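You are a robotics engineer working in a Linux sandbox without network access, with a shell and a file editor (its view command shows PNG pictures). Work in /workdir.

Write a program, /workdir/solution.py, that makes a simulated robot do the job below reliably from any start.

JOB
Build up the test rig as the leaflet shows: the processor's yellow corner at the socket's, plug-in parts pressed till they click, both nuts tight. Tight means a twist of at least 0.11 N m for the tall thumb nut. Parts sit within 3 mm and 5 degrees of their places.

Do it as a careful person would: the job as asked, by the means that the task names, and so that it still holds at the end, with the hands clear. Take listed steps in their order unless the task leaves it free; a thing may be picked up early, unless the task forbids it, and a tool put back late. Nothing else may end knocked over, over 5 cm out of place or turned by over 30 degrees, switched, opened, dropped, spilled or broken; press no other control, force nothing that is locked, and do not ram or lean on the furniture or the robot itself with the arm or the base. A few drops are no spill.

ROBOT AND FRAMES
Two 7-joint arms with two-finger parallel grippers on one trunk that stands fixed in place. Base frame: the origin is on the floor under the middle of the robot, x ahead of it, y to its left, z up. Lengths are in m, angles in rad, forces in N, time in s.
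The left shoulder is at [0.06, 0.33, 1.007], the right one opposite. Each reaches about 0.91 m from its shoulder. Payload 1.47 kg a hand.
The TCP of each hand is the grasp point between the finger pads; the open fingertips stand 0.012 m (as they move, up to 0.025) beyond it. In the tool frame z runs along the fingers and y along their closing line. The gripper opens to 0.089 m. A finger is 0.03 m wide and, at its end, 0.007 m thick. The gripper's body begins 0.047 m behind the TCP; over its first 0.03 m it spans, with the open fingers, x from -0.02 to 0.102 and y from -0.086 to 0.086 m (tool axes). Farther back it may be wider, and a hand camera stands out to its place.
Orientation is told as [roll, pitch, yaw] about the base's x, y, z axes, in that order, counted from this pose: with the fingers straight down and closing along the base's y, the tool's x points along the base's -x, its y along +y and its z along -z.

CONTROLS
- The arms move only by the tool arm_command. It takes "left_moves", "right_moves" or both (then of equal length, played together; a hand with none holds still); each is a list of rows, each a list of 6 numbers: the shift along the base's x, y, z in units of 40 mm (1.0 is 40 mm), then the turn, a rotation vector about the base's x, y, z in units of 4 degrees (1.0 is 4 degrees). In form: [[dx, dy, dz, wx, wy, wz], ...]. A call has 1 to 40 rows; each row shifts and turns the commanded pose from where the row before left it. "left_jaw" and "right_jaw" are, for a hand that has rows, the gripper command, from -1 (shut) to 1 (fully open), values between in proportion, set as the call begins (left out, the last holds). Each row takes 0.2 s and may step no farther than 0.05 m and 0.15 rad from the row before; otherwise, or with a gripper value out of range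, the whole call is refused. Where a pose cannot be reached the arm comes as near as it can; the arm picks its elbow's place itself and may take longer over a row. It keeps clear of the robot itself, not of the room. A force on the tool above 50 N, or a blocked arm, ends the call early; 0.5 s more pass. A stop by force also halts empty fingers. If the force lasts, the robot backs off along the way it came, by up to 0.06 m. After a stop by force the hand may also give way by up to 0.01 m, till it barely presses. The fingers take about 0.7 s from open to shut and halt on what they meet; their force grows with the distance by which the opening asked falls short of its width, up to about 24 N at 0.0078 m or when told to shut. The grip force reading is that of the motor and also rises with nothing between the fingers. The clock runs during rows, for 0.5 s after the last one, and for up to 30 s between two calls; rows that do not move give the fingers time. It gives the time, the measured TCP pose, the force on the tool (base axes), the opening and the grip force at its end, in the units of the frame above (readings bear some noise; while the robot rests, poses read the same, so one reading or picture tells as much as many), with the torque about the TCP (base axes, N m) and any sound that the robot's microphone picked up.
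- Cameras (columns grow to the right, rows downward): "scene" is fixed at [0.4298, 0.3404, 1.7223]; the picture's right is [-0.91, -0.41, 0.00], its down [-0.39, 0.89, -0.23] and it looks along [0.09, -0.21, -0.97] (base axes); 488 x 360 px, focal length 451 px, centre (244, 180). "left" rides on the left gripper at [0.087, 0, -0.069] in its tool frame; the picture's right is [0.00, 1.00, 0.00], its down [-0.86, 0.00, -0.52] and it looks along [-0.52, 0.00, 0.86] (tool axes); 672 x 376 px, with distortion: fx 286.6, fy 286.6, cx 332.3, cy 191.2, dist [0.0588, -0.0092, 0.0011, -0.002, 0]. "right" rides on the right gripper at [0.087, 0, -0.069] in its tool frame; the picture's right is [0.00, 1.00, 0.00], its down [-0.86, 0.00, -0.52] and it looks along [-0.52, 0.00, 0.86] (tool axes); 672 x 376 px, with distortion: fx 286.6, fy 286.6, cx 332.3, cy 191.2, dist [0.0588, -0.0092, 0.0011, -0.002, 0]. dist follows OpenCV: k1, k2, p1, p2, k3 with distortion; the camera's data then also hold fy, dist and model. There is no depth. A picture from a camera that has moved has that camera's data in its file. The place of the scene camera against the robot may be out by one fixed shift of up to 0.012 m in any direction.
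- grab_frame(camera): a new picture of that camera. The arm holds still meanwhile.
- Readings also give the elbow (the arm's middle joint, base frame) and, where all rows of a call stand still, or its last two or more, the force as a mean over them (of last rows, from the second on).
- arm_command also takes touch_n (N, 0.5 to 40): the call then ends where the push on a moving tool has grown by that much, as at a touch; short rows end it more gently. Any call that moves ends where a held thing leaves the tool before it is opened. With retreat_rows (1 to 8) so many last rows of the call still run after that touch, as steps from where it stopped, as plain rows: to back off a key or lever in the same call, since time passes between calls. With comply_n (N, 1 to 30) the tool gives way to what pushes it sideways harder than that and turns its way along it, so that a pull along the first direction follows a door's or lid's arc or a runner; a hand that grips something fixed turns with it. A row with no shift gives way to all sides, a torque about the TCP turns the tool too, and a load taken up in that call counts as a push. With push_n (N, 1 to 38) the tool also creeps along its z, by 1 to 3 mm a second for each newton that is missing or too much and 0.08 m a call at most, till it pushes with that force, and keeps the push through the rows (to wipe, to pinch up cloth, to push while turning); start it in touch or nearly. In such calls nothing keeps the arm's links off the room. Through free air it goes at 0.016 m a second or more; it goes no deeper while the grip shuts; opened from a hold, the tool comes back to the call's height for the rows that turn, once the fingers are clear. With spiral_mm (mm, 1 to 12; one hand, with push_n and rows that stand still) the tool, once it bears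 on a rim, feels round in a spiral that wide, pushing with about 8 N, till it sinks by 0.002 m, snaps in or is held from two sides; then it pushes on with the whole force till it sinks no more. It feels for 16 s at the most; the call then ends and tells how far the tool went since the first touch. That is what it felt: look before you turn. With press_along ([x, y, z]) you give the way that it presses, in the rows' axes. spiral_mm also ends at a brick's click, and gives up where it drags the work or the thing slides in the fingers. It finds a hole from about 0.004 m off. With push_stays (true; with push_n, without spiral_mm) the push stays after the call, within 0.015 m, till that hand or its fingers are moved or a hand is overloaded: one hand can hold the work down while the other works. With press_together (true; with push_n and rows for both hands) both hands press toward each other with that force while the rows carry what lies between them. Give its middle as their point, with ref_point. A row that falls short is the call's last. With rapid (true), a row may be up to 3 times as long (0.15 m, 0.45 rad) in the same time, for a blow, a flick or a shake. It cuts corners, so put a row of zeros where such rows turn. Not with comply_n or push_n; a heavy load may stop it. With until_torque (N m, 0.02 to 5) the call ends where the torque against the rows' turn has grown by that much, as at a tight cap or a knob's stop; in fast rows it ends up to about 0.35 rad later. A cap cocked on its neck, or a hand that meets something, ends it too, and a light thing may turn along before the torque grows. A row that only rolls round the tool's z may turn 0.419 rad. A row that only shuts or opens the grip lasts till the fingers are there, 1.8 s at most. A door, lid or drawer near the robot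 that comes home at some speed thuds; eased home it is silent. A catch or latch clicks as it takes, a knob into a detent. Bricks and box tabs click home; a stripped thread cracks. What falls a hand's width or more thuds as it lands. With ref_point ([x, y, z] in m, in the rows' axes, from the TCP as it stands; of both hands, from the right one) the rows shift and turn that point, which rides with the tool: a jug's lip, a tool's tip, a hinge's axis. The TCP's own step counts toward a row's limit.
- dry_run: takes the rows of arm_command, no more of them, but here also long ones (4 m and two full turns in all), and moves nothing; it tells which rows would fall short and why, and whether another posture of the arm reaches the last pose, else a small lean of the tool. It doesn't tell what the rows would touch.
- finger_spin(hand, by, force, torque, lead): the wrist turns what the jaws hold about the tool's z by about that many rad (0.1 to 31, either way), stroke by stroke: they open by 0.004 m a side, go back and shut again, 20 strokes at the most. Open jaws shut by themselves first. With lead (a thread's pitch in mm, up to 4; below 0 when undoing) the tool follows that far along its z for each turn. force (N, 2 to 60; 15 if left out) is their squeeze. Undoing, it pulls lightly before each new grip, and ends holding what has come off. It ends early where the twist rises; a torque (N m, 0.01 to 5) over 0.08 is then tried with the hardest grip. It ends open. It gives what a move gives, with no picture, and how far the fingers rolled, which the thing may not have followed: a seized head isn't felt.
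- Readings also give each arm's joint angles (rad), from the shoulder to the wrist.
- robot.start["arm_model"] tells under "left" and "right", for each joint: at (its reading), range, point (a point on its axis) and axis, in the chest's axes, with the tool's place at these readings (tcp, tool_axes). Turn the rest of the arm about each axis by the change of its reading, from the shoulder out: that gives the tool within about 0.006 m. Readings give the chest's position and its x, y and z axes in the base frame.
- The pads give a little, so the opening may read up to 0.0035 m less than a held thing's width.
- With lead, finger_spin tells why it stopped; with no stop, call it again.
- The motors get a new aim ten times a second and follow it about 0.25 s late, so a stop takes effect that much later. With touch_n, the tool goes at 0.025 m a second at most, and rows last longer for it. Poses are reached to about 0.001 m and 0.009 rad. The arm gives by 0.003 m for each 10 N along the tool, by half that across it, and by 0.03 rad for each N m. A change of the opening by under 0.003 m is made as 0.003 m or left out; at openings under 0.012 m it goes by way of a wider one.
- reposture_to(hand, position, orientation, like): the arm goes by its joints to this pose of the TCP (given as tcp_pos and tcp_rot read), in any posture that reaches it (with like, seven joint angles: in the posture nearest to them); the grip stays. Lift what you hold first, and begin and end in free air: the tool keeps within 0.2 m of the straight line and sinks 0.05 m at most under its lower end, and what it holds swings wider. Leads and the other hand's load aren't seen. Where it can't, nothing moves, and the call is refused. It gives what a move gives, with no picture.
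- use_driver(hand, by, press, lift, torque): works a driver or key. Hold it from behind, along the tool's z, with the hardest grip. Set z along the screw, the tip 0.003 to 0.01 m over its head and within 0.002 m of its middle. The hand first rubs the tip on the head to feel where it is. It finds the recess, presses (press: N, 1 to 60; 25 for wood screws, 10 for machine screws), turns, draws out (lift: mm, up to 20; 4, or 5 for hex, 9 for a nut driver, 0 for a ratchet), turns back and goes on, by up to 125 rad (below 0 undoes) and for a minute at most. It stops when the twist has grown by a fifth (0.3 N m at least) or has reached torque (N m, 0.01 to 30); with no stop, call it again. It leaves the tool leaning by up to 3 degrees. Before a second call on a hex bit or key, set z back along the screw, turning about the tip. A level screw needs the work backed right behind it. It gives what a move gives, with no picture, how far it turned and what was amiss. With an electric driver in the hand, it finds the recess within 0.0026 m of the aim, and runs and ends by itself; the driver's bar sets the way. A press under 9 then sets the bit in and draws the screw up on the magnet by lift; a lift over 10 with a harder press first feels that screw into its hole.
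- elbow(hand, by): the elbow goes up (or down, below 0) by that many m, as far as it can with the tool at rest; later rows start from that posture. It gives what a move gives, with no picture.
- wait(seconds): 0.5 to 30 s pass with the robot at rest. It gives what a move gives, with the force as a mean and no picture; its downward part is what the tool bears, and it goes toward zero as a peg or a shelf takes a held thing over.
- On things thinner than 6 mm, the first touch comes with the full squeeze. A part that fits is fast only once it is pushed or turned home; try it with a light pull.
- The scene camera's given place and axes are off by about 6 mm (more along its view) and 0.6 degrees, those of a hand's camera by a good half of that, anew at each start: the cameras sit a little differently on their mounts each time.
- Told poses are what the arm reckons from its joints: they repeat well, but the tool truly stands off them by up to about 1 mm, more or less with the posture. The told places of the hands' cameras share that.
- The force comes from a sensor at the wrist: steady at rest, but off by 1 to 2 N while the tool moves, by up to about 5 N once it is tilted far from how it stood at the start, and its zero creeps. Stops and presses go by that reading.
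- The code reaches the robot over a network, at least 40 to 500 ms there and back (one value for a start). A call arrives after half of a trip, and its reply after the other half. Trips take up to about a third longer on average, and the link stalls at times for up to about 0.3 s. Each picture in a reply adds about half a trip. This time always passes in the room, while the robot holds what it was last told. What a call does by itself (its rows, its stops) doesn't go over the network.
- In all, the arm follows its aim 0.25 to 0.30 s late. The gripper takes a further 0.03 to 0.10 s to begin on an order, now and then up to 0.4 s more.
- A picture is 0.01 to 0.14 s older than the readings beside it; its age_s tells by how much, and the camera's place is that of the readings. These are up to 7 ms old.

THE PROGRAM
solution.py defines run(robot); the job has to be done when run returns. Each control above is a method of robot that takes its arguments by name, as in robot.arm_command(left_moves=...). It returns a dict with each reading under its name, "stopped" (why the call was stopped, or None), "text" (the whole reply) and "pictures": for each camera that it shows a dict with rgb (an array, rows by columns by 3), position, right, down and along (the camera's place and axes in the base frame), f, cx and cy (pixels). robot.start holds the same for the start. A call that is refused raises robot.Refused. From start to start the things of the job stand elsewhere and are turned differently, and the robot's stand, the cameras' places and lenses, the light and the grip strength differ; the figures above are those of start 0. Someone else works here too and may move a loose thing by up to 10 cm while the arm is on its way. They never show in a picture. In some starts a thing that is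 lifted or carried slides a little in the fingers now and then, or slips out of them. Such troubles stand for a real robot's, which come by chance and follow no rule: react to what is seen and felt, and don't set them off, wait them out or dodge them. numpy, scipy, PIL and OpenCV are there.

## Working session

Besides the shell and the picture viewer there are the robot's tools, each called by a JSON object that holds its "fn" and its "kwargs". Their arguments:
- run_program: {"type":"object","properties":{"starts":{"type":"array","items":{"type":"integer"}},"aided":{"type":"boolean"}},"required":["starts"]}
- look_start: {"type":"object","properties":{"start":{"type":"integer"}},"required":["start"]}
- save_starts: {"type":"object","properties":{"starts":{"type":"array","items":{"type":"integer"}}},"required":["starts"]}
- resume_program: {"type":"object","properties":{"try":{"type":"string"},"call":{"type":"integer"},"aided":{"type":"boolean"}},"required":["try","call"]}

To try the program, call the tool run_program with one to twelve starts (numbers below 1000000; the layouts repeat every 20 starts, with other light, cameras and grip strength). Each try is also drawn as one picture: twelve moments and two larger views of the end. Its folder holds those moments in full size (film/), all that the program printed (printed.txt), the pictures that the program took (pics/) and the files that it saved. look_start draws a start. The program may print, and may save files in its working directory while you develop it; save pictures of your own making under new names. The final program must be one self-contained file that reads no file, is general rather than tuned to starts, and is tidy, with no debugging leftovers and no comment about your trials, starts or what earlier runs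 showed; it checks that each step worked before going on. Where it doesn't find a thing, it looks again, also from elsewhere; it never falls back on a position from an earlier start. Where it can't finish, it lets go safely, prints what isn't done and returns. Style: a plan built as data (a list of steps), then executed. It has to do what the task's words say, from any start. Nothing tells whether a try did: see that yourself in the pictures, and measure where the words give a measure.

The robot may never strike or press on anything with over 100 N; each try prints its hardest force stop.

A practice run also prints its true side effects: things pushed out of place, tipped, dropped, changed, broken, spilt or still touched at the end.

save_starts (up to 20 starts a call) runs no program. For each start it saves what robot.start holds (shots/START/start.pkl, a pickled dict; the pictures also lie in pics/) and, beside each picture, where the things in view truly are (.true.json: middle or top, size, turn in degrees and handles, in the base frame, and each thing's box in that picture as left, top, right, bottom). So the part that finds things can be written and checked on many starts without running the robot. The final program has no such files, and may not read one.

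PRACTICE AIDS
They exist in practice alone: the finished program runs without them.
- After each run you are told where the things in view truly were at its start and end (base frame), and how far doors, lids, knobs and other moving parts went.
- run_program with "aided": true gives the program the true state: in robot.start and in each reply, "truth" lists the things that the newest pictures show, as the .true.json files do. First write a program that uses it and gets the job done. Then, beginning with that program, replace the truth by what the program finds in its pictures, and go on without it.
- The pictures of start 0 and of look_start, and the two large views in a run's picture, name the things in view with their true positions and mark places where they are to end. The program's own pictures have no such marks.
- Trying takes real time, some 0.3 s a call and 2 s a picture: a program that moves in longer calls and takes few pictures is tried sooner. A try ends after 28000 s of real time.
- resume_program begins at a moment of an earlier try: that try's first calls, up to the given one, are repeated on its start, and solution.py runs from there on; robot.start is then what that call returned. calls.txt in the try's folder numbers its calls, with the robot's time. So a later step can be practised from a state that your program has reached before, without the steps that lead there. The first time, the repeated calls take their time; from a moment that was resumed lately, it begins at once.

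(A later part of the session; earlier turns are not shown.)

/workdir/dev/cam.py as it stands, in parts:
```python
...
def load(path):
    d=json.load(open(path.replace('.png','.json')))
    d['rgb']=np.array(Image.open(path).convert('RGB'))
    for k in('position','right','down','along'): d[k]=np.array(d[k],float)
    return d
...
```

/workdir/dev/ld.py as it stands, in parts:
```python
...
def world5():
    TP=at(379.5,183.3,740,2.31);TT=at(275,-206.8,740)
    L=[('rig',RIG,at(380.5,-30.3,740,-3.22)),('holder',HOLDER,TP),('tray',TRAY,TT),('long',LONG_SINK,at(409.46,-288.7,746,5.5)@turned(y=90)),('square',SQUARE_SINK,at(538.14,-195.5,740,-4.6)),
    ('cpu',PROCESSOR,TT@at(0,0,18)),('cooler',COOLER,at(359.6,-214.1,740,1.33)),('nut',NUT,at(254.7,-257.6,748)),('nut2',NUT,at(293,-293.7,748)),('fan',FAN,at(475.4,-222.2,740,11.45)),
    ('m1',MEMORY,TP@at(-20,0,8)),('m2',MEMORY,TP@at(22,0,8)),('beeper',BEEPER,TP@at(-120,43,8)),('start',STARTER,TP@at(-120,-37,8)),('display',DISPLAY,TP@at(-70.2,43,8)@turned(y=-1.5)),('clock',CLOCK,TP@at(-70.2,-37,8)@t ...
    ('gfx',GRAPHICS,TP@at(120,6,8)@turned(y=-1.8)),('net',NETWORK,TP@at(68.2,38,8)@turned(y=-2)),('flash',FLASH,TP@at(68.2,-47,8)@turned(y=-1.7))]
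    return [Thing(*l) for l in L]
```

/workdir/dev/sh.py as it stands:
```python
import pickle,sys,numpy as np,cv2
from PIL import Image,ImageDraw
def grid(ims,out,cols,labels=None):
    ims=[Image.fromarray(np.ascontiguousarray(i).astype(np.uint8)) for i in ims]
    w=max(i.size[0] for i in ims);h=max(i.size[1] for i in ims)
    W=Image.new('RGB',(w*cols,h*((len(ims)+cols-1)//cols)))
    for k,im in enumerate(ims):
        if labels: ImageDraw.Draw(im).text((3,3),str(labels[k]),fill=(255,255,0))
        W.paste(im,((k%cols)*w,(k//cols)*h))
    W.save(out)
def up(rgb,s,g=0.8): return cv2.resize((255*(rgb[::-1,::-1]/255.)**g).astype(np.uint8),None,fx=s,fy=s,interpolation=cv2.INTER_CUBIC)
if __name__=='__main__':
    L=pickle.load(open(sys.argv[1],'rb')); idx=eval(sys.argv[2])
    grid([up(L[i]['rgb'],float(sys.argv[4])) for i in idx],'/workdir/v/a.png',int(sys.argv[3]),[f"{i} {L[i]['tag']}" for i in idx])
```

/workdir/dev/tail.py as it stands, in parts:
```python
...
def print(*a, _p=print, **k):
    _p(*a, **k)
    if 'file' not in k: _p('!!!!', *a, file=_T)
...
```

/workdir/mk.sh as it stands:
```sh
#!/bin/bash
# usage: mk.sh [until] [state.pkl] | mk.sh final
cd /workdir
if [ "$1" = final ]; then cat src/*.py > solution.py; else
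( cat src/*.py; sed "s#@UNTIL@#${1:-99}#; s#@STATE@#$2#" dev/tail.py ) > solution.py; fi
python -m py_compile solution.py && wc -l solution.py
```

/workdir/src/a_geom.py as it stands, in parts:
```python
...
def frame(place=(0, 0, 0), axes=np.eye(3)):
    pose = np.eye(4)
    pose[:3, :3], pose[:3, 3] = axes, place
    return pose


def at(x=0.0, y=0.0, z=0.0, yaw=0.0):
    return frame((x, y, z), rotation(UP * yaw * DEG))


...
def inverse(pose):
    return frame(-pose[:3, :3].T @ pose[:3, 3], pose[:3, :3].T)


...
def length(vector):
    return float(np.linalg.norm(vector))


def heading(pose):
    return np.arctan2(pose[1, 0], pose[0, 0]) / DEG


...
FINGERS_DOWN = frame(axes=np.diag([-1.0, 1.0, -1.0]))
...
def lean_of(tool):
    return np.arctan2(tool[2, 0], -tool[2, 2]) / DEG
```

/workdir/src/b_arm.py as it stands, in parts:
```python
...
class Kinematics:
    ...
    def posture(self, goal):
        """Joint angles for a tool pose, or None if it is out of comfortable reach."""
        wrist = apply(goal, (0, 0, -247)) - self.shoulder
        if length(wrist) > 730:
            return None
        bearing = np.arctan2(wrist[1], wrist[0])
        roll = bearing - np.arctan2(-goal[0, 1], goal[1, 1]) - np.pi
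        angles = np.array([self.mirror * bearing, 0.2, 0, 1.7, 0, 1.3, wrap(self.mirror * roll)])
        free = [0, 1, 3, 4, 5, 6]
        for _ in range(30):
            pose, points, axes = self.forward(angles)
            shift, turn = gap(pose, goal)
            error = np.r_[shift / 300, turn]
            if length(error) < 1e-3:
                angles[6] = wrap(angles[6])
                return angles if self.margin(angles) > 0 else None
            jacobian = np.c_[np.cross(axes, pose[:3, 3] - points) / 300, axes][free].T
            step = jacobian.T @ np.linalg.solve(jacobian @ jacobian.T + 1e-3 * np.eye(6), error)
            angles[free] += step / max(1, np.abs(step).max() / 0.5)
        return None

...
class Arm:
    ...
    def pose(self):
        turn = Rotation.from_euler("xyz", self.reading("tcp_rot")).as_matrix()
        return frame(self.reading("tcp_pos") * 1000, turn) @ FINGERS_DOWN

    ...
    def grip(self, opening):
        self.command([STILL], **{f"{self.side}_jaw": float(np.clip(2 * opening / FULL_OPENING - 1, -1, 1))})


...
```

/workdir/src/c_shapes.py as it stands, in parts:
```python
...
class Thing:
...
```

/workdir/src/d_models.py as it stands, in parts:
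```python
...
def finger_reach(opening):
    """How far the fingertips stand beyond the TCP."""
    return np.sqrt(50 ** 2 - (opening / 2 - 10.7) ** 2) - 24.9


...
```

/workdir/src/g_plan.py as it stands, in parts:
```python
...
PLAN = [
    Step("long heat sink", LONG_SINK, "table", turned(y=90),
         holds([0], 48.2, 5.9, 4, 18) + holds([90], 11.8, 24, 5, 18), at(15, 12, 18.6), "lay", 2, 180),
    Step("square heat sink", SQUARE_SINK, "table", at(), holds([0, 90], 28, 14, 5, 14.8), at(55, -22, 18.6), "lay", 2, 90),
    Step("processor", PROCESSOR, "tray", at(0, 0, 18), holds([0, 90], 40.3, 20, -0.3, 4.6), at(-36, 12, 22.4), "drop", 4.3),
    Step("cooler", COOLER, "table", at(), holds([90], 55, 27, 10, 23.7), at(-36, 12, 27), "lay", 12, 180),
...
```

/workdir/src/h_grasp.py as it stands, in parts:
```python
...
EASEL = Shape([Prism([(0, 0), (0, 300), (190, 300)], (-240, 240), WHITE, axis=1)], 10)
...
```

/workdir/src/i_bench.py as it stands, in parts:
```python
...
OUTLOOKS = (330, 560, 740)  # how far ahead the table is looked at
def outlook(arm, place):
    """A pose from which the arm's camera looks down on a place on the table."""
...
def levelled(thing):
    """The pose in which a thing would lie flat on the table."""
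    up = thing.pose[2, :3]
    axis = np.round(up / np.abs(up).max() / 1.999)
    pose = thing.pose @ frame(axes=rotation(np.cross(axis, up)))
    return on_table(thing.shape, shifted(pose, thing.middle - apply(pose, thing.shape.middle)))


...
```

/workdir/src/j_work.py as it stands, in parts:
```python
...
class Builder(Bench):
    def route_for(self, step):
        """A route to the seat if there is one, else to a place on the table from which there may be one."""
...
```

```bash
cd /workdir && python - <<'E'
s=open('src/b_arm.py').read()
s=s.replace("        if length(wrist) > 730:\n","        if length(wrist) > 730 or length(wrist[:2]) < 230 or wrist[0] < 130:\n")
open('src/b_arm.py','w').write(s)
E
./mk.sh && cat > dev/t4.py <<'E'
from ld import *
import time
st=pickle.load(open('../shots/11/start.pkl','rb'))
class R: start=st
B=Builder(R);W=world5()
for t,n in zip(B.things,'rig tray holder long square cpu cooler nut nut2 fan m2 m1 clock display start beeper gfx net flash'.split()):
    w=[x for x in W if x.name==n][0];t.pose=w.pose;t.lost=False
B.easel=Thing('easel',EASEL,B.rig.pose@at(245))
B.free_spots=lambda:[(0,np.array((560.,-100))),(0.2,np.array((560.,30)))]
for x in OUTLOOKS: print(outlook(B.arms[0],np.array([x,180.]))[:3,3],lean_of(outlook(B.arms[0],np.array([x,180.]))))
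for step in PLAN:
    p=B.parts[step.name]
    for _ in range(3):
        t=time.time();r,direct=B.route_for(step)
        print(step.name,direct,r.arm.side,round(r.cost,1),'w',r.hold.width,'lean',round(lean_of(p.pose@r.grip)),round(lean_of(r.target@r.grip)),'yaw',round(heading(p.pose@r.grip@FINGERS_DOWN)),round(heading(r.target@r.grip@FINGERS_DOWN)),r.opening,r.release,(r.grip@at(0,0,finger_reach(r.hold.width)))[:3,3],round(time.time()-t,1))
        p.pose=r.target
        if direct: p.on=B.rig;p.pose=B.rig.pose@frame(step.seat[:3,3],(inverse(B.rig.pose)@r.target)[:3,:3]);break
        p.pose=levelled(p)
E
cd dev && python t4.py
```

```text
1443 solution.py
[ 373.3   168.78 1035.15] 14.999999999999998
[ 522.05  185.57 1036.05] 31.0
[ 701.87  184.16 1036.05] 30.999999999999993
long heat sink False right 11.3 w 48.2 lean -20 50 yaw -174 180 62.2 56.2 [ 0.  0. 11.] 0.4
long heat sink True right 1.6 w 48.2 lean -5 -5 yaw 0 177 62.2 56.2 [4.53 0.   5.12] 1.1
square heat sink True right 1.2 w 28 lean 0 0 yaw -5 177 42 36 [0.   0.   5.15] 1.1
processor True right 2.8 w 40.3 lean 0 0 yaw 180 177 54.3 48.3 [ 0.   0.  -0.1] 0.2
cooler True right 0.9 w 55 lean 0 0 yaw 91 -93 69 63 [ 0.   0.  10.1] 0.4
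first thumb nut True left 2.7 w 17.8 lean 0 0 yaw 135 42 31.8 25.8 [ 0.   0.  23.6] 0.7
second thumb nut True right 2.6 w 17.8 lean 0 0 yaw 180 177 31.8 25.8 [ 0.   0.  23.6] 0.8
fan True right 1.3 w 50 lean 0 0 yaw 101 -93 64 58 [-0.  -1.   4.9] 1.4
first memory module True left 1.1 w 5.7 lean 0 0 yaw 92 177 19.7 10.7 [ 0.  1. 14.] 0.5
second memory module True left 1.6 w 5.7 lean 0 0 yaw 92 177 19.7 8.7 [ 0.  1. 14.] 0.6
clock module True left 1.2 w 5.8 lean 0 0 yaw 92 87 19.8 13.8 [-2.05  0.   12.  ] 0.6
code display True left 1.2 w 5.8 lean 0 0 yaw 92 87 19.8 13.8 [-2.05  0.   13.2 ] 0.5
start module True left 1.8 w 13.9 lean 0 0 yaw 92 87 27.9 21.9 [ 0.   0.  10.7] 1.0
beeper True right 3.0 w 13.2 lean 0 0 yaw -88 -93 27.2 21.2 [ 0.    0.   10.65] 1.2
graphics card True left 0.7 w 12.6 lean 0 0 yaw 92 87 26.6 20.6 [-5.5 -1.  35. ] 0.3
network card True left 0.8 w 1.6 lean 0 0 yaw 92 87 15.6 9.6 [ 0.   1.  39.6] 0.3
flash drive True left 1.0 w 4.6 lean 0 0 yaw 92 87 18.6 12.6 [ 0.  0. 55.] 0.3
```

```bash
cd /workdir && sed -i 's/ or length(wrist\[:2\]) < 230 or/ or/' src/b_arm.py && ./mk.sh && cd dev && python t4.py | sed -n '1p;9,10p'
```

```text
1443 solution.py
[ 373.3   168.78 1035.15] 14.999999999999998
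first thumb nut True left 2.7 w 17.8 lean 0 0 yaw 135 42 31.8 25.8 [ 0.   0.  23.6] 0.7
second thumb nut True right 2.6 w 17.8 lean 0 0 yaw 180 177 31.8 25.8 [ 0.   0.  23.6] 1.0
```

{"fn": "run_program", "kwargs": {"starts": [0,11,2,5]}}

```text
start 0: the program ran to its end; ended at 99 s after 36 calls; force stops 0; side effects: none; picture: runs/007_start0/film.png
truly, at the start (base frame, m): test rig middle [0.565, 0.115, 0.76], turned -90.0 degrees; test processor middle [0.426, -0.039, 0.76], turned -91.0 degrees; processor cooler middle [0.551, -0.09, 0.752], turned 20.0 degrees; memory module middle [0.545, 0.324, 0.765], turned 178.0 degrees; memory module middle [0.587, 0.322, 0.765], turned 178.0 degrees; graphics card middle [0.679, 0.319, 0.783], turned -92.0 degrees; network card middle [0.628, 0.355, 0.778], turned -92.0 degrees; flash drive middle [0.63, 0.274, 0.788], turned -92.0 degrees; round beeper middle [0.446, 0.37, 0.758], turned -92.0 degrees; start module middle [0.443, 0.29, 0.759], turned -92.0 degrees; code display middle [0.494, 0.369, 0.765], turned -92.0 degrees; clock module middle [0.492, 0.289, 0.765], turned -92.0 degrees; square heat sink middle [0.412, 0.15, 0.747], turned -100.0 degrees; long heat sink middle [0.746, -0.027, 0.746], turned 117.0 degrees; tall thumb nut middle [0.405, -0.09, 0.764], turned 89.0 degrees; tall thumb nut middle [0.442, -0.126, 0.764], turned 89.0 degrees
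truly, at the end (base frame, m): test rig middle [0.565, 0.115, 0.76], turned -90.0 degrees; test processor middle [0.426, -0.039, 0.76], turned -91.0 degrees; processor cooler middle [0.551, -0.09, 0.752], turned 20.0 degrees; memory module middle [0.545, 0.324, 0.765], turned 178.0 degrees; memory module middle [0.587, 0.322, 0.765], turned 178.0 degrees; graphics card middle [0.679, 0.319, 0.783], turned -92.0 degrees; network card middle [0.628, 0.355, 0.778], turned -92.0 degrees; flash drive middle [0.63, 0.274, 0.788], turned -92.0 degrees; round beeper middle [0.446, 0.37, 0.758], turned -92.0 degrees; start module middle [0.443, 0.29, 0.759], turned -92.0 degrees; code display middle [0.494, 0.369, 0.765], turned -92.0 degrees; clock module middle [0.492, 0.289, 0.765], turned -92.0 degrees; square heat sink middle [0.412, 0.15, 0.747], turned -100.0 degrees; long heat sink middle [0.746, -0.027, 0.746], turned 117.0 degrees; tall thumb nut middle [0.405, -0.09, 0.764], turned 89.0 degrees; tall thumb nut middle [0.442, -0.126, 0.764], turned 89.0 degrees
long heat sink: there is no way to take the long heat sink
long heat sink: there is no way to take the long heat sink
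long heat sink: there is no way to take the long heat sink
long heat sink: there is no way to take the long heat sink
long heat sink: there is no way to take the long heat sink
long heat sink: there is no way to take the long heat sink
not done: long heat sink
cpu 42

start 11: the program ran to its end; ended at 154 s after 85 calls; force stops 0; side effects: rig power sink is still touched; picture: runs/007_start11/film.png
truly, at the start (base frame, m): test rig middle [0.381, -0.03, 0.76], turned -93.0 degrees; test processor middle [0.275, -0.207, 0.76], turned -90.0 degrees; processor cooler middle [0.36, -0.214, 0.752], turned -89.0 degrees; memory module middle [0.36, 0.183, 0.765], turned -178.0 degrees; memory module middle [0.402, 0.184, 0.765], turned -178.0 degrees; graphics card middle [0.494, 0.188, 0.783], turned -88.0 degrees; network card middle [0.441, 0.219, 0.778], turned -88.0 degrees; flash drive middle [0.448, 0.139, 0.788], turned -88.0 degrees; round beeper middle [0.258, 0.222, 0.758], turned -88.0 degrees; start module middle [0.261, 0.142, 0.759], turned -88.0 degrees; code display middle [0.306, 0.224, 0.765], turned -88.0 degrees; clock module middle [0.309, 0.144, 0.765], turned -88.0 degrees; square heat sink middle [0.538, -0.195, 0.747], turned 85.0 degrees; long heat sink middle [0.419, -0.288, 0.746], turned 95.0 degrees; tall thumb nut middle [0.255, -0.258, 0.764], turned 90.0 degrees; tall thumb nut middle [0.293, -0.294, 0.764], turned 90.0 degrees
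truly, at the end (base frame, m): test rig middle [0.381, -0.03, 0.76], turned -93.0 degrees; test processor middle [0.275, -0.207, 0.76], turned -90.0 degrees; processor cooler middle [0.36, -0.214, 0.752], turned -89.0 degrees; memory module middle [0.36, 0.183, 0.765], turned -178.0 degrees; memory module middle [0.402, 0.184, 0.765], turned -178.0 degrees; graphics card middle [0.494, 0.188, 0.783], turned -88.0 degrees; network card middle [0.441, 0.219, 0.778], turned -88.0 degrees; flash drive middle [0.448, 0.139, 0.788], turned -88.0 degrees; round beeper middle [0.258, 0.222, 0.758], turned -88.0 degrees; start module middle [0.261, 0.142, 0.759], turned -88.0 degrees; code display middle [0.306, 0.224, 0.765], turned -88.0 degrees; clock module middle [0.309, 0.144, 0.765], turned -88.0 degrees; square heat sink middle [0.538, -0.195, 0.747], turned 85.0 degrees; long heat sink middle [0.33, -0.473, 0.978], turned 180.0 degrees; tall thumb nut middle [0.255, -0.258, 0.764], turned 90.0 degrees; tall thumb nut middle [0.293, -0.294, 0.764], turned 90.0 degrees
long heat sink: the long heat sink lies otherwise than planned
long heat sink: the long heat sink is not where it was
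long heat sink: reposture_to was refused: it found no way there; nothing moved
not done: long heat sink
cpu 43

start 2: the program ran to its end; ended at 96 s after 36 calls; force stops 0; side effects: none; picture: runs/007_start2/film.png
truly, at the start (base frame, m): test rig middle [0.459, 0.067, 0.76], turned -87.0 degrees; test processor middle [0.307, -0.102, 0.76], turned -86.0 degrees; processor cooler middle [0.497, -0.118, 0.752], turned -115.0 degrees; memory module middle [0.462, 0.286, 0.765], turned -180.0 degrees; memory module middle [0.504, 0.286, 0.765], turned -180.0 degrees; graphics card middle [0.597, 0.286, 0.783], turned -90.0 degrees; network card middle [0.545, 0.32, 0.778], turned -90.0 degrees; flash drive middle [0.55, 0.239, 0.788], turned -90.0 degrees; round beeper middle [0.362, 0.328, 0.758], turned -90.0 degrees; start module middle [0.363, 0.248, 0.759], turned -90.0 degrees; code display middle [0.41, 0.328, 0.765], turned -90.0 degrees; clock module middle [0.411, 0.248, 0.765], turned -90.0 degrees; square heat sink middle [0.639, 0.026, 0.747], turned 44.0 degrees; long heat sink middle [0.694, -0.142, 0.746], turned 102.0 degrees; tall thumb nut middle [0.291, -0.154, 0.764], turned 94.0 degrees; tall thumb nut middle [0.332, -0.187, 0.764], turned 94.0 degrees
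truly, at the end (base frame, m): test rig middle [0.459, 0.067, 0.76], turned -87.0 degrees; test processor middle [0.307, -0.102, 0.76], turned -86.0 degrees; processor cooler middle [0.497, -0.118, 0.752], turned -115.0 degrees; memory module middle [0.462, 0.286, 0.765], turned -180.0 degrees; memory module middle [0.504, 0.286, 0.765], turned -180.0 degrees; graphics card middle [0.597, 0.286, 0.783], turned -90.0 degrees; network card middle [0.545, 0.32, 0.778], turned -90.0 degrees; flash drive middle [0.55, 0.239, 0.788], turned -90.0 degrees; round beeper middle [0.362, 0.328, 0.758], turned -90.0 degrees; start module middle [0.363, 0.248, 0.759], turned -90.0 degrees; code display middle [0.41, 0.328, 0.765], turned -90.0 degrees; clock module middle [0.411, 0.248, 0.765], turned -90.0 degrees; square heat sink middle [0.639, 0.026, 0.747], turned 44.0 degrees; long heat sink middle [0.694, -0.142, 0.746], turned 102.0 degrees; tall thumb nut middle [0.291, -0.154, 0.764], turned 94.0 degrees; tall thumb nut middle [0.332, -0.187, 0.764], turned 94.0 degrees
long heat sink: there is no way to take the long heat sink
long heat sink: there is no way to take the long heat sink
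long heat sink: there is no way to take the long heat sink
long heat sink: there is no way to take the long heat sink
long heat sink: there is no way to take the long heat sink
long heat sink: there is no way to take the long heat sink
not done: long heat sink
cpu 42

start 5: the program ran to its end; ended at 923 s after 322 calls; force stops 0; side effects: none; picture: runs/007_start5/film.png
truly, at the start (base frame, m): test rig middle [0.546, -0.032, 0.76], turned -89.0 degrees; test processor middle [0.443, -0.204, 0.76], turned -93.0 degrees; processor cooler middle [0.535, -0.218, 0.752], turned -91.0 degrees; memory module middle [0.567, 0.181, 0.765], turned 176.0 degrees; memory module middle [0.609, 0.178, 0.765], turned 176.0 degrees; graphics card middle [0.701, 0.172, 0.783], turned -94.0 degrees; network card middle [0.651, 0.209, 0.778], turned -94.0 degrees; flash drive middle [0.65, 0.128, 0.788], turned -94.0 degrees; round beeper middle [0.47, 0.23, 0.758], turned -94.0 degrees; start module middle [0.465, 0.15, 0.759], turned -94.0 degrees; code display middle [0.517, 0.227, 0.765], turned -94.0 degrees; clock module middle [0.513, 0.147, 0.765], turned -94.0 degrees; square heat sink middle [0.702, -0.016, 0.747], turned -15.0 degrees; long heat sink middle [0.715, -0.196, 0.746], turned 51.0 degrees; tall thumb nut middle [0.421, -0.254, 0.764], turned 87.0 degrees; tall thumb nut middle [0.457, -0.292, 0.764], turned 87.0 degrees
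truly, at the end (base frame, m): test rig middle [0.546, -0.032, 0.76], turned -89.0 degrees; processor cooler middle [0.511, -0.02, 0.779], turned 91.0 degrees; memory module middle [0.567, 0.181, 0.765], turned 176.0 degrees; memory module middle [0.517, -0.095, 0.778], turned -89.0 degrees; graphics card middle [0.701, 0.172, 0.783], turned -94.0 degrees; network card middle [0.651, 0.209, 0.778], turned -94.0 degrees; flash drive middle [0.65, 0.128, 0.788], turned -94.0 degrees; round beeper middle [0.47, 0.23, 0.758], turned -94.0 degrees; start module middle [0.465, 0.15, 0.759], turned -94.0 degrees; square heat sink middle [0.602, -0.054, 0.768], turned 91.0 degrees; long heat sink middle [0.562, -0.02, 0.77], turned 91.0 degrees; tall thumb nut middle [0.51, 0.021, 0.787], turned -157.0 degrees; tall thumb nut middle [0.511, -0.063, 0.787], turned 23.0 degrees; cooler fan middle [0.511, -0.02, 0.795], turned 1.0 degrees; processor holder middle [0.44, -0.242, 0.749], turned -93.0 degrees; steel thumb nut middle [0.635, 0.54, 0.747], turned 90.0 degrees
first memory module: the left arm fell short
not done: first memory module
cpu 85
```

```bash
cd /workdir && ls runs/007_start5 | head -5; sed -n '/==== 0/,/==== 3/p' runs/007_start5/trace.txt | cut -c1-230
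```

```text
calls.txt
film
film.png
fits.pkl
p100.png
==== 0 long heat sink (call 35)
     route None 0.0s
     route None 0.1s
     route ('right', np.float64(3.4), 'w', 48.2, 'lean', -10, -10, 'yaw', -39, -129, 62.2, 56.2, array([395.67,   0.99, 745.9 ])) 0.9s
36 100s repo l  [ 330.9  480.  1000.4] F [ 0.  -0.2 -0.2] w 30.0 
37 105s repo r  [ 718.6 -198.5  876.6] F [ 0.   0.2 -0.2] w 29.7 
38 106s arm_ r {'right_jaw': 0.4} [ 718.6 -198.7  876.8] F [ 0.   0.2 -0.1] w 62.4 right joints allow a turn about the tool's z of: [5.76, -1.047]
39 pic right
     fit#12 track long heat sink q0.80 n483 [ 0.75 -0.3  -0.03 -0.    0.   -0.3 ] 0.2s
     fit#13 sight long heat sink q0.80 n483 [ 0.01 -0.01 -0.02 -0.    0.   -0.  ] 0.1s
     fit#14 sight long heat sink q0.57 n576 [ 0.03 -0.01  0.01 -0.   -0.    0.04] 0.2s
40 109s arm_ r  [ 719.2 -199.8  794.3] F [ 0.   0.3 -0.5] w 62.4 right joints allow a turn about the tool's z of: [5.76, -1.222]
41 pic right
     fit#15 track long heat sink q0.95 n457 [-0.25 -0.46  0.11 -0.   -0.    0.02] 0.1s
     fit#16 sight long heat sink q0.95 n457 [-0.02  0.02  0.03 -0.   -0.    0.01] 0.1s
     fit#17 sight long heat sink q0.52 n561 [-0.04  0.03  0.16 -0.   -0.   -0.05] 0.1s
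42 112s arm_ r  [ 719.6 -199.2  794.4] F [-0.1  0.2 -0.2] w 62.4 right joints allow a turn about the tool's z of: [5.76, -1.222]
43 pic right
     fit#18 track long heat sink q0.95 n451 [ 0.37  0.03  0.12 -0.   -0.    0.05] 0.1s
     fit#19 sight long heat sink q0.95 n451 [-0.02  0.02  0.03 -0.   -0.    0.  ] 0.1s
     fit#20 sight long heat sink q0.53 n549 [-0.06  0.04  0.14 -0.   -0.   -0.03] 0.2s
44 115s arm_ r {'touch_n': 3.0} [ 719.5 -199.7  766.7] F [ 0.2  0.4 -0.3] w 62.4 right joints allow a turn about the tool's z of: [5.76, -1.222]
45 117s arm_ r {'right_jaw': -1.0} [ 719.4 -199.6  766.9] F [ 0.4  0.4 -0.2] w 48.0 right joints allow a turn about the tool's z of: [5.76, -1.222]
46 pic right
     fit#21 check_held long heat sink q0.93 n380 [ 0.23 -0.03 -0.22 -0.   -0.56 -0.02] 0.1s
     fit#22 check_held long heat sink q0.93 n379 [ 0.36 -0.03 -0.4  -0.04 -0.77 -0.09] 0.1s
47 120s arm_ r  [ 719.7 -199.9  877.9] F [ 0.   0.4 -0.1] w 48.0 right joints allow a turn about the tool's z of: [5.76, -1.047]
48 123s repo r  [387.1 -10.1 876.7] F [0.4 0.4 0. ] w 48.0 
49 pic right
     fit#23 check_held long heat sink q0.56 n379 [ 0.07 -0.03 -0.15 -0.   -0.24  0.  ] 0.1s
     fit#24 check_held long heat sink q0.57 n385 [ 0.97  0.   -1.67 -0.04 -3.38 -0.02] 0.1s
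50 126s arm_ r  [386.8 -10.3 791.7] F [ 0.2  0.4 -0.2] w 48.0 right joints allow a turn about the tool's z of: [3.84, -3.142]
51 128s arm_ r {'touch_n': 3.0} [386.7  -9.4 769.5] F [ 0.1  0.3 -0.5] w 48.0 right joints allow a turn about the tool's z of: [3.84, -3.665]
52 130s arm_ r {'touch_n': 2} [386.8  -9.3 769.2] F [0.5 0.  0.3] w 48.0 right joints allow a turn about the tool's z of: [3.84, -3.665] | stopped in row 3 (right hand): the force on the tool changed by as much as was asked; the c
53 131s arm_ r {'right_jaw': 0.26} [386.8  -9.3 769.2] F [0.4 0.  0. ] w 56.1 right joints allow a turn about the tool's z of: [3.84, -3.665]
54 133s arm_ r  [386.6  -8.8 814.4] F [ 0.2  0.6 -0.2] w 56.1 right joints allow a turn about the tool's z of: [3.316, -3.142]
     route None 0.0s
     route ('left', np.float64(12.2), 'w', 48.2, 'lean', 45, -25, 'yaw', -129, 45, 62.2, 56.2, array([399.82,  93.82, 742.02])) 0.5s
55 136s arm_ r  [386.3  -9.2 876.5] F [0.5 0.4 0. ] w 56.1 right joints allow a turn about the tool's z of: [3.142, -2.967]
56 138s repo r  [ 329.4 -480.8  999.8] F [-0.1  0.4 -0.2] w 56.1 
57 141s repo l  [383.2 -15.  877.1] F [0.1 0.4 0.2] w 30.0 
58 144s arm_ l {'left_jaw': 0.4} [382.4 -14.6 876.9] F [-0.4  0.9  0. ] w 62.1 left joints allow a turn about the tool's z of: [5.585, -0.698]
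59 pic left
     fit#25 track long heat sink q0.70 n370 [ 0.82  0.57 -0.07 -0.   -0.    0.59] 0.1s
     fit#26 sight long heat sink q0.70 n370 [ 0.    0.   -0.07 -0.   -0.    0.01] 0.1s
     fit#27 sight long heat sink q0.62 n370 [-0.16 -0.2  -0.04 -0.   -0.   -0.2 ] 0.1s
60 146s arm_ l  [383.4 -14.4 794.3] F [-0.3  1.3 -0.1] w 62.1 left joints allow a turn about the tool's z of: [5.76, -1.396]
61 pic left
     fit#28 track long heat sink q0.78 n370 [-0.44  0.01 -0.41 -0.   -0.    0.21] 0.0s
     fit#29 sight long heat sink q0.78 n370 [ 0.    0.01 -0.27 -0.   -0.   -0.01] 0.0s
     fit#30 sight long heat sink q0.61 n370 [-0.14 -0.16 -0.16 -0.   -0.   -0.47] 0.0s
62 148s arm_ l  [383.6 -14.2 793.5] F [-0.4  1.   0.3] w 62.1 left joints allow a turn about the tool's z of: [5.76, -1.396]
63 pic left
     fit#31 track long heat sink q0.78 n370 [ 0.15  0.28 -0.37 -0.   -0.   -0.09] 0.0s
     fit#32 sight long heat sink q0.78 n370 [ 0.    0.01 -0.24 -0.   -0.   -0.01] 0.0s
     fit#33 sight long heat sink q0.62 n370 [-0.16 -0.18 -0.13 -0.   -0.   -0.4 ] 0.0s
64 151s arm_ l {'touch_n': 3.0} [383.2 -13.3 767. ] F [-0.2  0.9  0.1] w 62.1 left joints allow a turn about the tool's z of: [5.76, -0.524]
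65 153s arm_ l {'left_jaw': -1.0} [383.  -13.3 767.3] F [-0.4  0.8  0.3] w 48.0 left joints allow a turn about the tool's z of: [5.76, -0.524]
66 pic left
     fit#34 check_held long heat sink q0.82 n322 [-0.39 -0.11 -0.01 -0.01  0.23 -0.03] 0.1s
     fit#35 check_held long heat sink q0.82 n309 [-0.1  -0.11  0.17 -0.08  3.99 -0.08] 0.1s
67 156s arm_ l  [382.5 -13.  877.7] F [ 0.2  0.7 -0.2] w 48.0 left joints allow a turn about the tool's z of: [5.585, -0.698]
68 162s repo l  [389.9  83.9 878.2] F [-0.5  0.2 -0.3] w 48.0 
69 pic left
     fit#36 check_held long heat sink q0.45 n322 [ 1.16 -0.    0.51  0.   -0.15 -0.  ] 0.1s
     fit#37 check_held long heat sink q0.46 n335 [ 0.71 -0.    1.04  0.02 -1.99 -0.05] 0.1s
70 164s arm_ l  [390.5  85.3 794.7] F [ 0.3  0.6 -0.1] w 48.0 left joints allow a turn about the tool's z of: [2.094, -5.236]
71 166s arm_ l {'touch_n': 3.0} [390.7  84.7 773.6] F [ 0.1  0.6 -0.1] w 48.0 left joints allow a turn about the tool's z of: [2.094, -5.236]
72 169s arm_ l {'touch_n': 2} [390.5  84.6 769.1] F [-0.3  0.6 -0.1] w 48.0 left joints allow a turn about the tool's z of: [2.094, -5.236] | stopped in row 6 (left hand): the force on the tool changed by as much as was asked; the
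73 170s arm_ l {'left_jaw': 0.26} [390.6  84.7 769.1] F [-0.3  0.4 -0.2] w 56.1 left joints allow a turn about the tool's z of: [2.094, -5.236]
74 172s arm_ l  [390.9  84.5 814.4] F [-0.3  0.5 -0.2] w 56.1 left joints allow a turn about the tool's z of: [1.92, -4.014]
     route ('left', np.float64(2.2), 'w', 11.8, 'lean', -10, -10, 'yaw', 135, 91, 25.8, 14.8, array([561.1 , -19.88, 758.6 ])) 3.0s
75 177s arm_ l  [390.4  84.9 878.8] F [-0.2  0.2 -0.1] w 56.1 left joints allow a turn about the tool's z of: [1.92, -4.189]
76 179s repo l  [404.1  94.2 877.5] F [0.2 0.2 0.3] w 56.1 
77 181s arm_ l {'left_jaw': -0.42} [404.   94.4 877.6] F [0.2 0.4 0.2] w 26.1 left joints allow a turn about the tool's z of: [2.793, -3.142]
78 pic left
     fit#38 track long heat sink q0.99 n346 [-1.63 -1.28 -0.27 -0.   -0.    0.56] 0.1s
     fit#39 sight long heat sink q0.99 n346 [-0.08  0.08 -0.21 -0.   -0.    0.  ] 0.1s
     fit#40 sight long heat sink q0.99 n346 [-0.08  0.08 -0.21 -0.   -0.    0.  ] 0.1s
79 184s arm_ l  [401.4  92.7 799.6] F [0.2 0.4 0.1] w 26.1 left joints allow a turn about the tool's z of: [2.967, -3.316]
80 pic left
     fit#41 track long heat sink q0.98 n312 [ 0.2  -0.53 -0.67 -0.   -0.    0.02] 0.1s
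     fit#42 sight long heat sink q0.98 n312 [-0.21  0.21 -0.31 -0.   -0.   -0.01] 0.1s
     fit#43 sight long heat sink q0.98 n312 [-0.21  0.21 -0.31 -0.   -0.   -0.01] 0.1s
81 186s arm_ l  [402.2  92.2 799.8] F [ 0.2  0.4 -0.3] w 26.1 left joints allow a turn about the tool's z of: [2.967, -3.316]
82 pic left
     fit#44 track long heat sink q0.99 n312 [-0.28 -0.11 -0.57 -0.   -0.   -0.02] 0.1s
     fit#45 sight long heat sink q0.98 n312 [-0.17  0.17 -0.25 -0.   -0.   -0.01] 0.1s
     fit#46 sight long heat sink q0.98 n312 [-0.17  0.17 -0.25 -0.   -0.   -0.01] 0.1s
83 189s arm_ l {'touch_n': 3.0} [402.8  92.3 771.3] F [0.6 0.2 0.1] w 26.1 left joints allow a turn about the tool's z of: [3.665, -3.84]
84 190s arm_ l  [401.8  92.4 771.5] F [0.2 0.4 0.3] w 26.1 left joints allow a turn about the tool's z of: [3.665, -3.84]
85 192s arm_ l {'left_jaw': -1.0} [401.9  92.4 771.5] F [ 0.4  0.1 -0.4] w 12.0 left joints allow a turn about the tool's z of: [3.665, -3.84]
86 pic left
     fit#47 check_held long heat sink q0.91 n240 [-0.18 -0.07  0.14  0.03  0.2  -0.06] 0.2s
     fit#48 check_held long heat sink q0.91 n240 [-0.91 -0.29  0.86  0.16 -0.12 -0.27] 0.2s
87 195s arm_ l  [401.6  92.1 882.7] F [0.  0.4 0.1] w 12.0 left joints allow a turn about the tool's z of: [2.793, -3.142]
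88 197s repo l  [561.7 -22.5 881.7] F [ 0.1  0.4 -0.6] w 12.0 
89 pic left
     fit#49 check_held long heat sink q0.85 n240 [-0.16 -0.07  0.04 -0.    0.68 -0.03] 0.1s
     fit#50 check_held long heat sink q0.85 n240 [ 2.43 -0.2  -2.42  0.04  1.98 -0.12] 0.1s
     fit#51 track rig q0.91 n2085 [ 0.14  0.02 -1.73 -0.1   0.13 -0.02] 0.5s
90 200s arm_ l  [560.6 -22.8 811.1] F [-0.3  0.3 -0.3] w 12.0 left joints allow a turn about the tool's z of: [2.443, -4.363]
91 pic left
     fit#52 check_held long heat sink q0.84 n240 [ 0.02 -0.06  0.01 -0.    0.19 -0.03] 0.1s
     fit#53 check_held long heat sink q0.84 n240 [ 3.74 -0.15 -3.57  0.04  1.84 -0.11] 0.1s
     fit#54 track rig q0.88 n1758 [ 0.19  0.46 -1.46 -0.03 -0.05  0.01] 0.4s
92 203s arm_ l  [561.3 -21.8 797. ] F [0.  0.2 0. ] w 12.0 left joints allow a turn about the tool's z of: [2.443, -4.363]
93 pic left
     fit#55 track rig q0.86 n1639 [-0.02  0.54 -1.4  -0.03 -0.03 -0.02] 0.4s
94 205s arm_ l  [561.7 -22.9 795. ] F [-0.4  0.2  2.9] w 12.0 left joints allow a turn about the tool's z of: [2.443, -4.363]
95 207s arm_ l  [561.5 -22.8 794.7] F [-1.2  0.4  5.5] w 12.0 left joints allow a turn about the tool's z of: [2.443, -4.363]
96 208s arm_ l  [561.6 -22.8 794.6] F [-0.8 -0.7  7.1] w 12.0 left joints allow a turn about the tool's z of: [2.443, -4.363]
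97 210s arm_ l  [561.8 -22.8 794.5] F [-0.6 -1.5  9.3] w 12.0 left joints allow a turn about the tool's z of: [2.443, -4.363]
98 211s arm_ l  [561.7 -22.8 794.4] F [-2.1 -0.5 12.5] w 12.0 left joints allow a turn about the tool's z of: [2.443, -4.363]
   * aimed [ 0.43 -0.79  5.07  0.   -0.   -0.  ]
99 213s arm_ l {'touch_n': 3} [561.7 -22.8 794.8] F [-1.1 -0.7  2.6] w 12.0 left joints allow a turn about the tool's z of: [2.443, -4.363] | stopped in row 5 (left hand): the force on the tool changed by as much as was asked; the
   * touch True 5.48
100 pic left
101 223s arm_ l {'push_n': 8, 'spiral_mm': 3} [562.3 -23.6 795.1] F [-2.   0.1  3.4] w 12.0 left joints allow a turn about the tool's z of: [2.443, -4.363] | the left tool went since the first touch: [0.001, -0.0007, 0.0003] | sto
   * spiral 5.82
102 226s arm_ l {'push_n': 10} [562.3 -23.5 794.6] F [-4.9  1.9 10.5] w 12.0 left joints allow a turn about the tool's z of: [2.443, -4.363]
   * push 10 5.32
103 229s arm_ l {'left_jaw': -0.67} [562.2 -23.4 795.3] F [-0.3  0.3  0.3] w 14.7 left joints allow a turn about the tool's z of: [2.443, -4.363]
104 231s arm_ l  [562.7 -23.4 835. ] F [0.2 0.1 0.2] w 14.7 left joints allow a turn about the tool's z of: [2.443, -4.363]
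105 pic left
     fit#56 track rig q0.79 n2229 [ 0.19 -0.63 -0.86 -0.05 -0.06  0.03] 0.4s
     fit#57 install long heat sink q0.94 n316 [ 0.3  -0.5   2.78 -0.38 -0.02  0.04] 0.1s
==== 1 square heat sink (call 105)
     route ('right', np.float64(1.5), 'w', 28, 'lean', -5, -5, 'yaw', -15, 91, 42, 36, array([602.25, -52.72, 757.81])) 1.0s
106 235s arm_ l  [562.5 -24.1 877.7] F [0.1 0.2 0.1] w 14.7 left joints allow a turn about the tool's z of: [2.443, -4.189]
107 238s repo l  [ 329.8  480.1 1000.3] F [ 0.4 -0.4  0.3] w 14.7 
108 243s repo r  [702.4 -15.6 876.4] F [ 0.2  0.8 -0.3] w 56.1 
109 244s arm_ r {'right_jaw': -0.06} [702.5 -15.9 876.5] F [ 0.1  0.8 -0.3] w 42.0 right joints allow a turn about the tool's z of: [5.76, -0.698]
110 pic right
     fit#58 track square heat sink q0.57 n1080 [-0.89  0.2  -0.09 -0.   -0.    0.33] 0.3s
     fit#59 sight square heat sink q0.57 n1080 [ 0.04 -0.01 -0.08 -0.   -0.    0.  ] 0.2s
     fit#60 sight square heat sink q0.57 n1080 [ 0.04 -0.01 -0.08 -0.   -0.    0.  ] 0.2s
111 247s arm_ r  [700.9 -15.5 796.2] F [ 0.4  0.3 -0.2] w 42.0 right joints allow a turn about the tool's z of: [5.76, -0.873]
112 pic right
     fit#61 track square heat sink q0.65 n851 [ 0.09  0.18  0.01  0.   -0.   -0.04] 0.3s
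     fit#62 sight square heat sink q0.65 n848 [-0.01  0.    0.01 -0.   -0.   -0.  ] 0.3s
     fit#63 sight square heat sink q0.65 n848 [-0.01  0.    0.01 -0.   -0.   -0.  ] 0.3s
113 250s arm_ r  [700.9 -15.6 796.4] F [ 0.3  0.4 -0.3] w 42.0 right joints allow a turn about the tool's z of: [5.76, -0.873]
114 pic right
     fit#64 track square heat sink q0.69 n758 [ 0.02 -0.12 -0.01  0.   -0.    0.07] 0.3s
     fit#65 sight square heat sink q0.67 n850 [ 0.01  0.   -0.    0.   -0.    0.02] 0.3s
     fit#66 sight square heat sink q0.67 n850 [ 0.01  0.   -0.    0.   -0.    0.02] 0.3s
115 254s arm_ r {'touch_n': 3.0} [702.  -15.2 770.3] F [ 0.2  0.4 -0.4] w 42.0 right joints allow a turn about the tool's z of: [5.76, -0.873]
116 255s arm_ r  [700.5 -16.2 771.3] F [ 0.1  0.3 -0.4] w 42.0 right joints allow a turn about the tool's z of: [5.76, -0.873]
117 257s arm_ r  [702.2 -15.1 771.8] F [ 0.3  0.2 -0.3] w 42.0 right joints allow a turn about the tool's z of: [5.76, -0.873]
118 258s arm_ r  [700.8 -15.2 770.3] F [ 0.2  0.4 -0.6] w 42.0 right joints allow a turn about the tool's z of: [5.76, -0.873]
119 260s arm_ r  [701.4 -16.1 771.3] F [ 0.3  0.4 -0.7] w 42.0 right joints allow a turn about the tool's z of: [5.76, -0.873]
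120 261s arm_ r  [701.2 -16.2 771.1] F [ 0.4  0.4 -0.6] w 42.0 right joints allow a turn about the tool's z of: [5.76, -0.873]
121 262s arm_ r {'right_jaw': -1.0} [701.3 -16.2 771.3] F [ 0.5  0.2 -0.4] w 27.9 right joints allow a turn about the tool's z of: [5.76, -0.873]
122 pic right
     fit#67 check_held square heat sink q0.59 n733 [-0.43  0.   -0.06  0.   -0.16  0.04] 0.4s
     fit#68 check_held square heat sink q0.59 n725 [-0.26 -0.   -0.25  0.03 -0.23  0.22] 0.5s
123 266s arm_ r  [701.4 -15.5 881.7] F [ 0.5  0.4 -0.6] w 27.9 right joints allow a turn about the tool's z of: [5.76, -0.698]
124 272s repo r  [602.7 -55.  881.4] F [ 0.1  0.6 -0.6] w 27.9 
125 pic right
     fit#69 check_held square heat sink q0.51 n734 [ 0.12 -0.03 -0.04  0.   -0.04  0.01] 0.3s
     fit#70 check_held square heat sink q0.51 n725 [ 0.94 -0.06 -0.81  0.06  0.23  0.07] 0.3s
     fit#71 track rig q0.78 n2737 [ 0.09 -0.26  0.5   0.02 -0.04 -0.63] 0.7s
126 276s arm_ r  [601.1 -55.7 811.5] F [ 0.3  0.6 -0.8] w 27.9 right joints allow a turn about the tool's z of: [1.571, -5.585]
127 pic right
     fit#72 check_held square heat sink q0.63 n734 [ 0.09 -0.   -0.07  0.   -0.01  0.  ] 0.3s
     fit#73 check_held square heat sink q0.63 n721 [ 0.91 -0.   -0.84  0.06  0.33  0.1 ] 0.3s
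     fit#74 track rig q0.72 n2124 [-0.06 -0.24 -0.11  0.01 -0.05  0.07] 0.4s
128 279s arm_ r  [602.6 -55.4 798.4] F [ 0.1  0.6 -0.3] w 27.9 right joints allow a turn about the tool's z of: [1.571, -5.585]
129 pic right
     fit#75 track rig q0.71 n1943 [ 0.07 -0.23  0.36  0.04 -0.04  0.02] 0.4s
130 281s arm_ r  [602.1 -56.  793.9] F [ 0.3  0.3 -0.8] w 27.9 right joints allow a turn about the tool's z of: [1.571, -5.585]
   * aimed [-0.12 -0.02  3.79 -0.   -0.    0.  ]
131 283s arm_ r {'touch_n': 3} [602.4 -55.1 792. ] F [0.4 0.6 0.1] w 27.9 right joints allow a turn about the tool's z of: [1.571, -5.585] | stopped in row 4 (right hand): the force on the tool changed by as much as was asked; the
   * touch True 1.88
132 pic right
133 293s arm_ r {'push_n': 8, 'spiral_mm': 3} [601.5 -55.7 792. ] F [0.7 0.9 0. ] w 27.9 right joints allow a turn about the tool's z of: [1.571, -5.585] | the right tool went since the first touch: [-0.001, -0.0004, 0.0003] | sto
   * spiral 1.91
134 296s arm_ r {'push_n': 10} [602.  -55.3 791.6] F [-2.9 -0.6 10.1] w 27.9 right joints allow a turn about the tool's z of: [1.571, -5.585]
   * push 10 1.52
135 298s arm_ r {'right_jaw': -0.19} [601.7 -55.6 791. ] F [ 0.4  0.6 -0.5] w 36.0 right joints allow a turn about the tool's z of: [1.571, -5.585]
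136 300s arm_ r  [601.4 -55.9 830.2] F [ 0.1  0.6 -0.9] w 36.0 right joints allow a turn about the tool's z of: [1.571, -5.585]
137 pic right
     fit#76 track rig q0.66 n3141 [ 0.36  0.29  0.6   0.04 -0.07  0.03] 0.6s
     fit#77 install square heat sink q0.80 n784 [-0.05  0.22  1.98  0.35 -0.09  0.35] 0.3s
==== 2 processor (call 137)
     route ('right', np.float64(2.4), 'w', 40.3, 'lean', 0, 0, 'yaw', -95, -89, 54.3, 48.3, array([511.17, -20.6 , 767.27])) 0.3s
138 303s arm_ r  [600.9 -56.1 876.3] F [ 0.4  0.3 -0.9] w 36.0 right joints allow a turn about the tool's z of: [1.222, -5.585]
139 308s repo r  [ 445.8 -204.2  875.2] F [ 0.4  0.7 -0.4] w 36.0 
140 310s arm_ r {'right_jaw': 0.22} [ 445.9 -204.   875.3] F [ 0.5  0.6 -0.5] w 54.0 right joints allow a turn about the tool's z of: [4.189, -1.92]
141 pic right
     fit#78 track tray q0.95 n856 [-1.47 -0.32 -0.84  0.05  0.13  1.35] 0.5s
     fit#79 sight processor q0.97 n298 [ 0.03  0.05  0.04 -0.15  0.84 -0.1 ] 0.1s
142 312s arm_ r  [ 444.1 -204.3  802.7] F [ 0.4  0.3 -0.2] w 54.0 right joints allow a turn about the tool's z of: [4.189, -1.92]
143 pic right
     fit#80 track tray q0.93 n773 [ 0.21  0.1  -0.42 -0.07  0.19  0.07] 0.2s
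     fit#81 sight processor q0.95 n298 [ 0.01 -0.07  0.04 -0.88  0.43 -0.02] 0.1s
144 315s arm_ r  [ 444.7 -203.2  802.7] F [ 0.3  0.4 -0.6] w 54.0 right joints allow a turn about the tool's z of: [4.189, -1.92]
145 pic right
     fit#82 track tray q0.92 n788 [ 0.31 -0.19 -0.64 -0.03  0.14 -0.  ] 0.3s
     fit#83 sight processor q0.93 n298 [-0.01 -0.02  0.02 -0.   -0.28 -0.01] 0.1s
146 318s arm_ r {'touch_n': 3.0} [ 444.4 -204.3  782.3] F [ 0.4  0.5 -0.4] w 54.0 right joints allow a turn about the tool's z of: [4.363, -1.92]
147 319s arm_ r  [ 444.4 -203.   781.1] F [ 0.2  0.4 -0.5] w 54.0 right joints allow a turn about the tool's z of: [4.363, -1.92]
148 320s arm_ r  [ 444.6 -204.8  782.1] F [ 0.2  0.4 -0.2] w 54.0 right joints allow a turn about the tool's z of: [4.363, -1.92]
149 322s arm_ r  [ 445.2 -203.8  781.1] F [ 0.3  0.6 -0.3] w 54.0 right joints allow a turn about the tool's z of: [4.363, -1.92]
150 323s arm_ r  [ 443.9 -203.4  781.9] F [ 0.4  0.7 -0.4] w 54.0 right joints allow a turn about the tool's z of: [4.363, -1.92]
151 324s arm_ r  [ 444.9 -203.7  780.8] F [ 0.3  0.5 -0.5] w 54.0 right joints allow a turn about the tool's z of: [4.363, -1.92]
152 326s arm_ r {'right_jaw': -1.0} [ 445.2 -203.8  780.9] F [ 0.   0.4 -0.6] w 39.9 right joints allow a turn about the tool's z of: [4.363, -1.92]
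153 pic right
     fit#84 check_held processor q0.82 n201 [-0.09 -0.01 -0.17 -0.04 -0.12  0.03] 0.1s
     fit#85 check_held processor q0.82 n203 [ 0.23  0.01 -0.52 -0.22  0.02  0.1 ] 0.1s
154 329s arm_ r  [ 444.7 -204.   876. ] F [ 0.3  0.9 -0.9] w 39.9 right joints allow a turn about the tool's z of: [4.189, -1.745]
155 332s repo r  [511.  -21.2 875.5] F [ 0.1  0.4 -1. ] w 39.9 
156 pic right
     fit#86 check_held processor q0.64 n197 [ 0.04 -0.   -0.06 -0.01  0.03  0.01] 0.0s
     fit#87 check_held processor q0.64 n198 [ 0.24 -0.   -0.26 -0.16  0.16  0.09] 0.0s
     fit#88 track rig q0.78 n2785 [-0.44 -0.01  0.55  0.02  0.01 -0.15] 0.7s
157 336s arm_ r  [510.7 -19.5 810.8] F [ 0.2  0.  -0.6] w 39.9 right joints allow a turn about the tool's z of: [4.712, -2.618]
158 pic right
     fit#89 check_held processor q0.75 n196 [-0.    0.01 -0.11 -0.01 -0.06  0.01] 0.1s
     fit#90 check_held processor q0.75 n195 [ 0.2   0.03 -0.34 -0.25  0.01  0.04] 0.1s
     fit#91 track rig q0.63 n2614 [ 0.02  0.11  0.66  0.04 -0.05  0.04] 1.0s
159 339s arm_ r  [510.9 -20.6 795.9] F [ 0.3  0.4 -1.2] w 39.9 right joints allow a turn about the tool's z of: [4.712, -2.618]
160 pic right
     fit#92 track rig q0.60 n2408 [-0.1  -0.24  0.28  0.1  -0.07 -0.  ] 1.2s
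161 342s arm_ r  [511.3 -20.2 790.8] F [ 0.4  0.8 -0.1] w 39.9 right joints allow a turn about the tool's z of: [4.712, -2.618]
162 344s arm_ r  [510.5 -20.4 790.8] F [1.1 0.3 1.1] w 39.9 right joints allow a turn about the tool's z of: [4.712, -2.618]
163 345s arm_ r  [510.7 -20.5 790.9] F [-0.9 -0.7  4.3] w 39.9 right joints allow a turn about the tool's z of: [4.712, -2.618]
164 346s arm_ r  [510.6 -20.4 790.8] F [-1.5 -0.8  5.8] w 39.9 right joints allow a turn about the tool's z of: [4.712, -2.618]
165 348s arm_ r  [510.6 -20.7 790.9] F [-1.7 -1.3  5.7] w 39.9 right joints allow a turn about the tool's z of: [4.712, -2.618]
   * aimed [-0.07 -0.07  5.09  0.    0.    0.  ]
166 350s arm_ r {'right_jaw': 0.09} [510.4 -20.8 790.7] F [ 0.   0.1 -0.4] w 48.0 right joints allow a turn about the tool's z of: [4.712, -2.618]
167 352s arm_ r  [510.5 -21.3 832.1] F [ 0.6  0.5 -0.5] w 48.0 right joints allow a turn about the tool's z of: [4.712, -2.618]
168 pic right
     fit#93 track rig q0.71 n3151 [ 0.16  0.39  0.38  0.08 -0.09  0.05] 0.7s
     fit#94 install processor q0.90 n263 [-0.16 -0.12 -0.05 -1.88  1.3  -0.2 ] 0.1s
==== 3 cooler (call 168)
```

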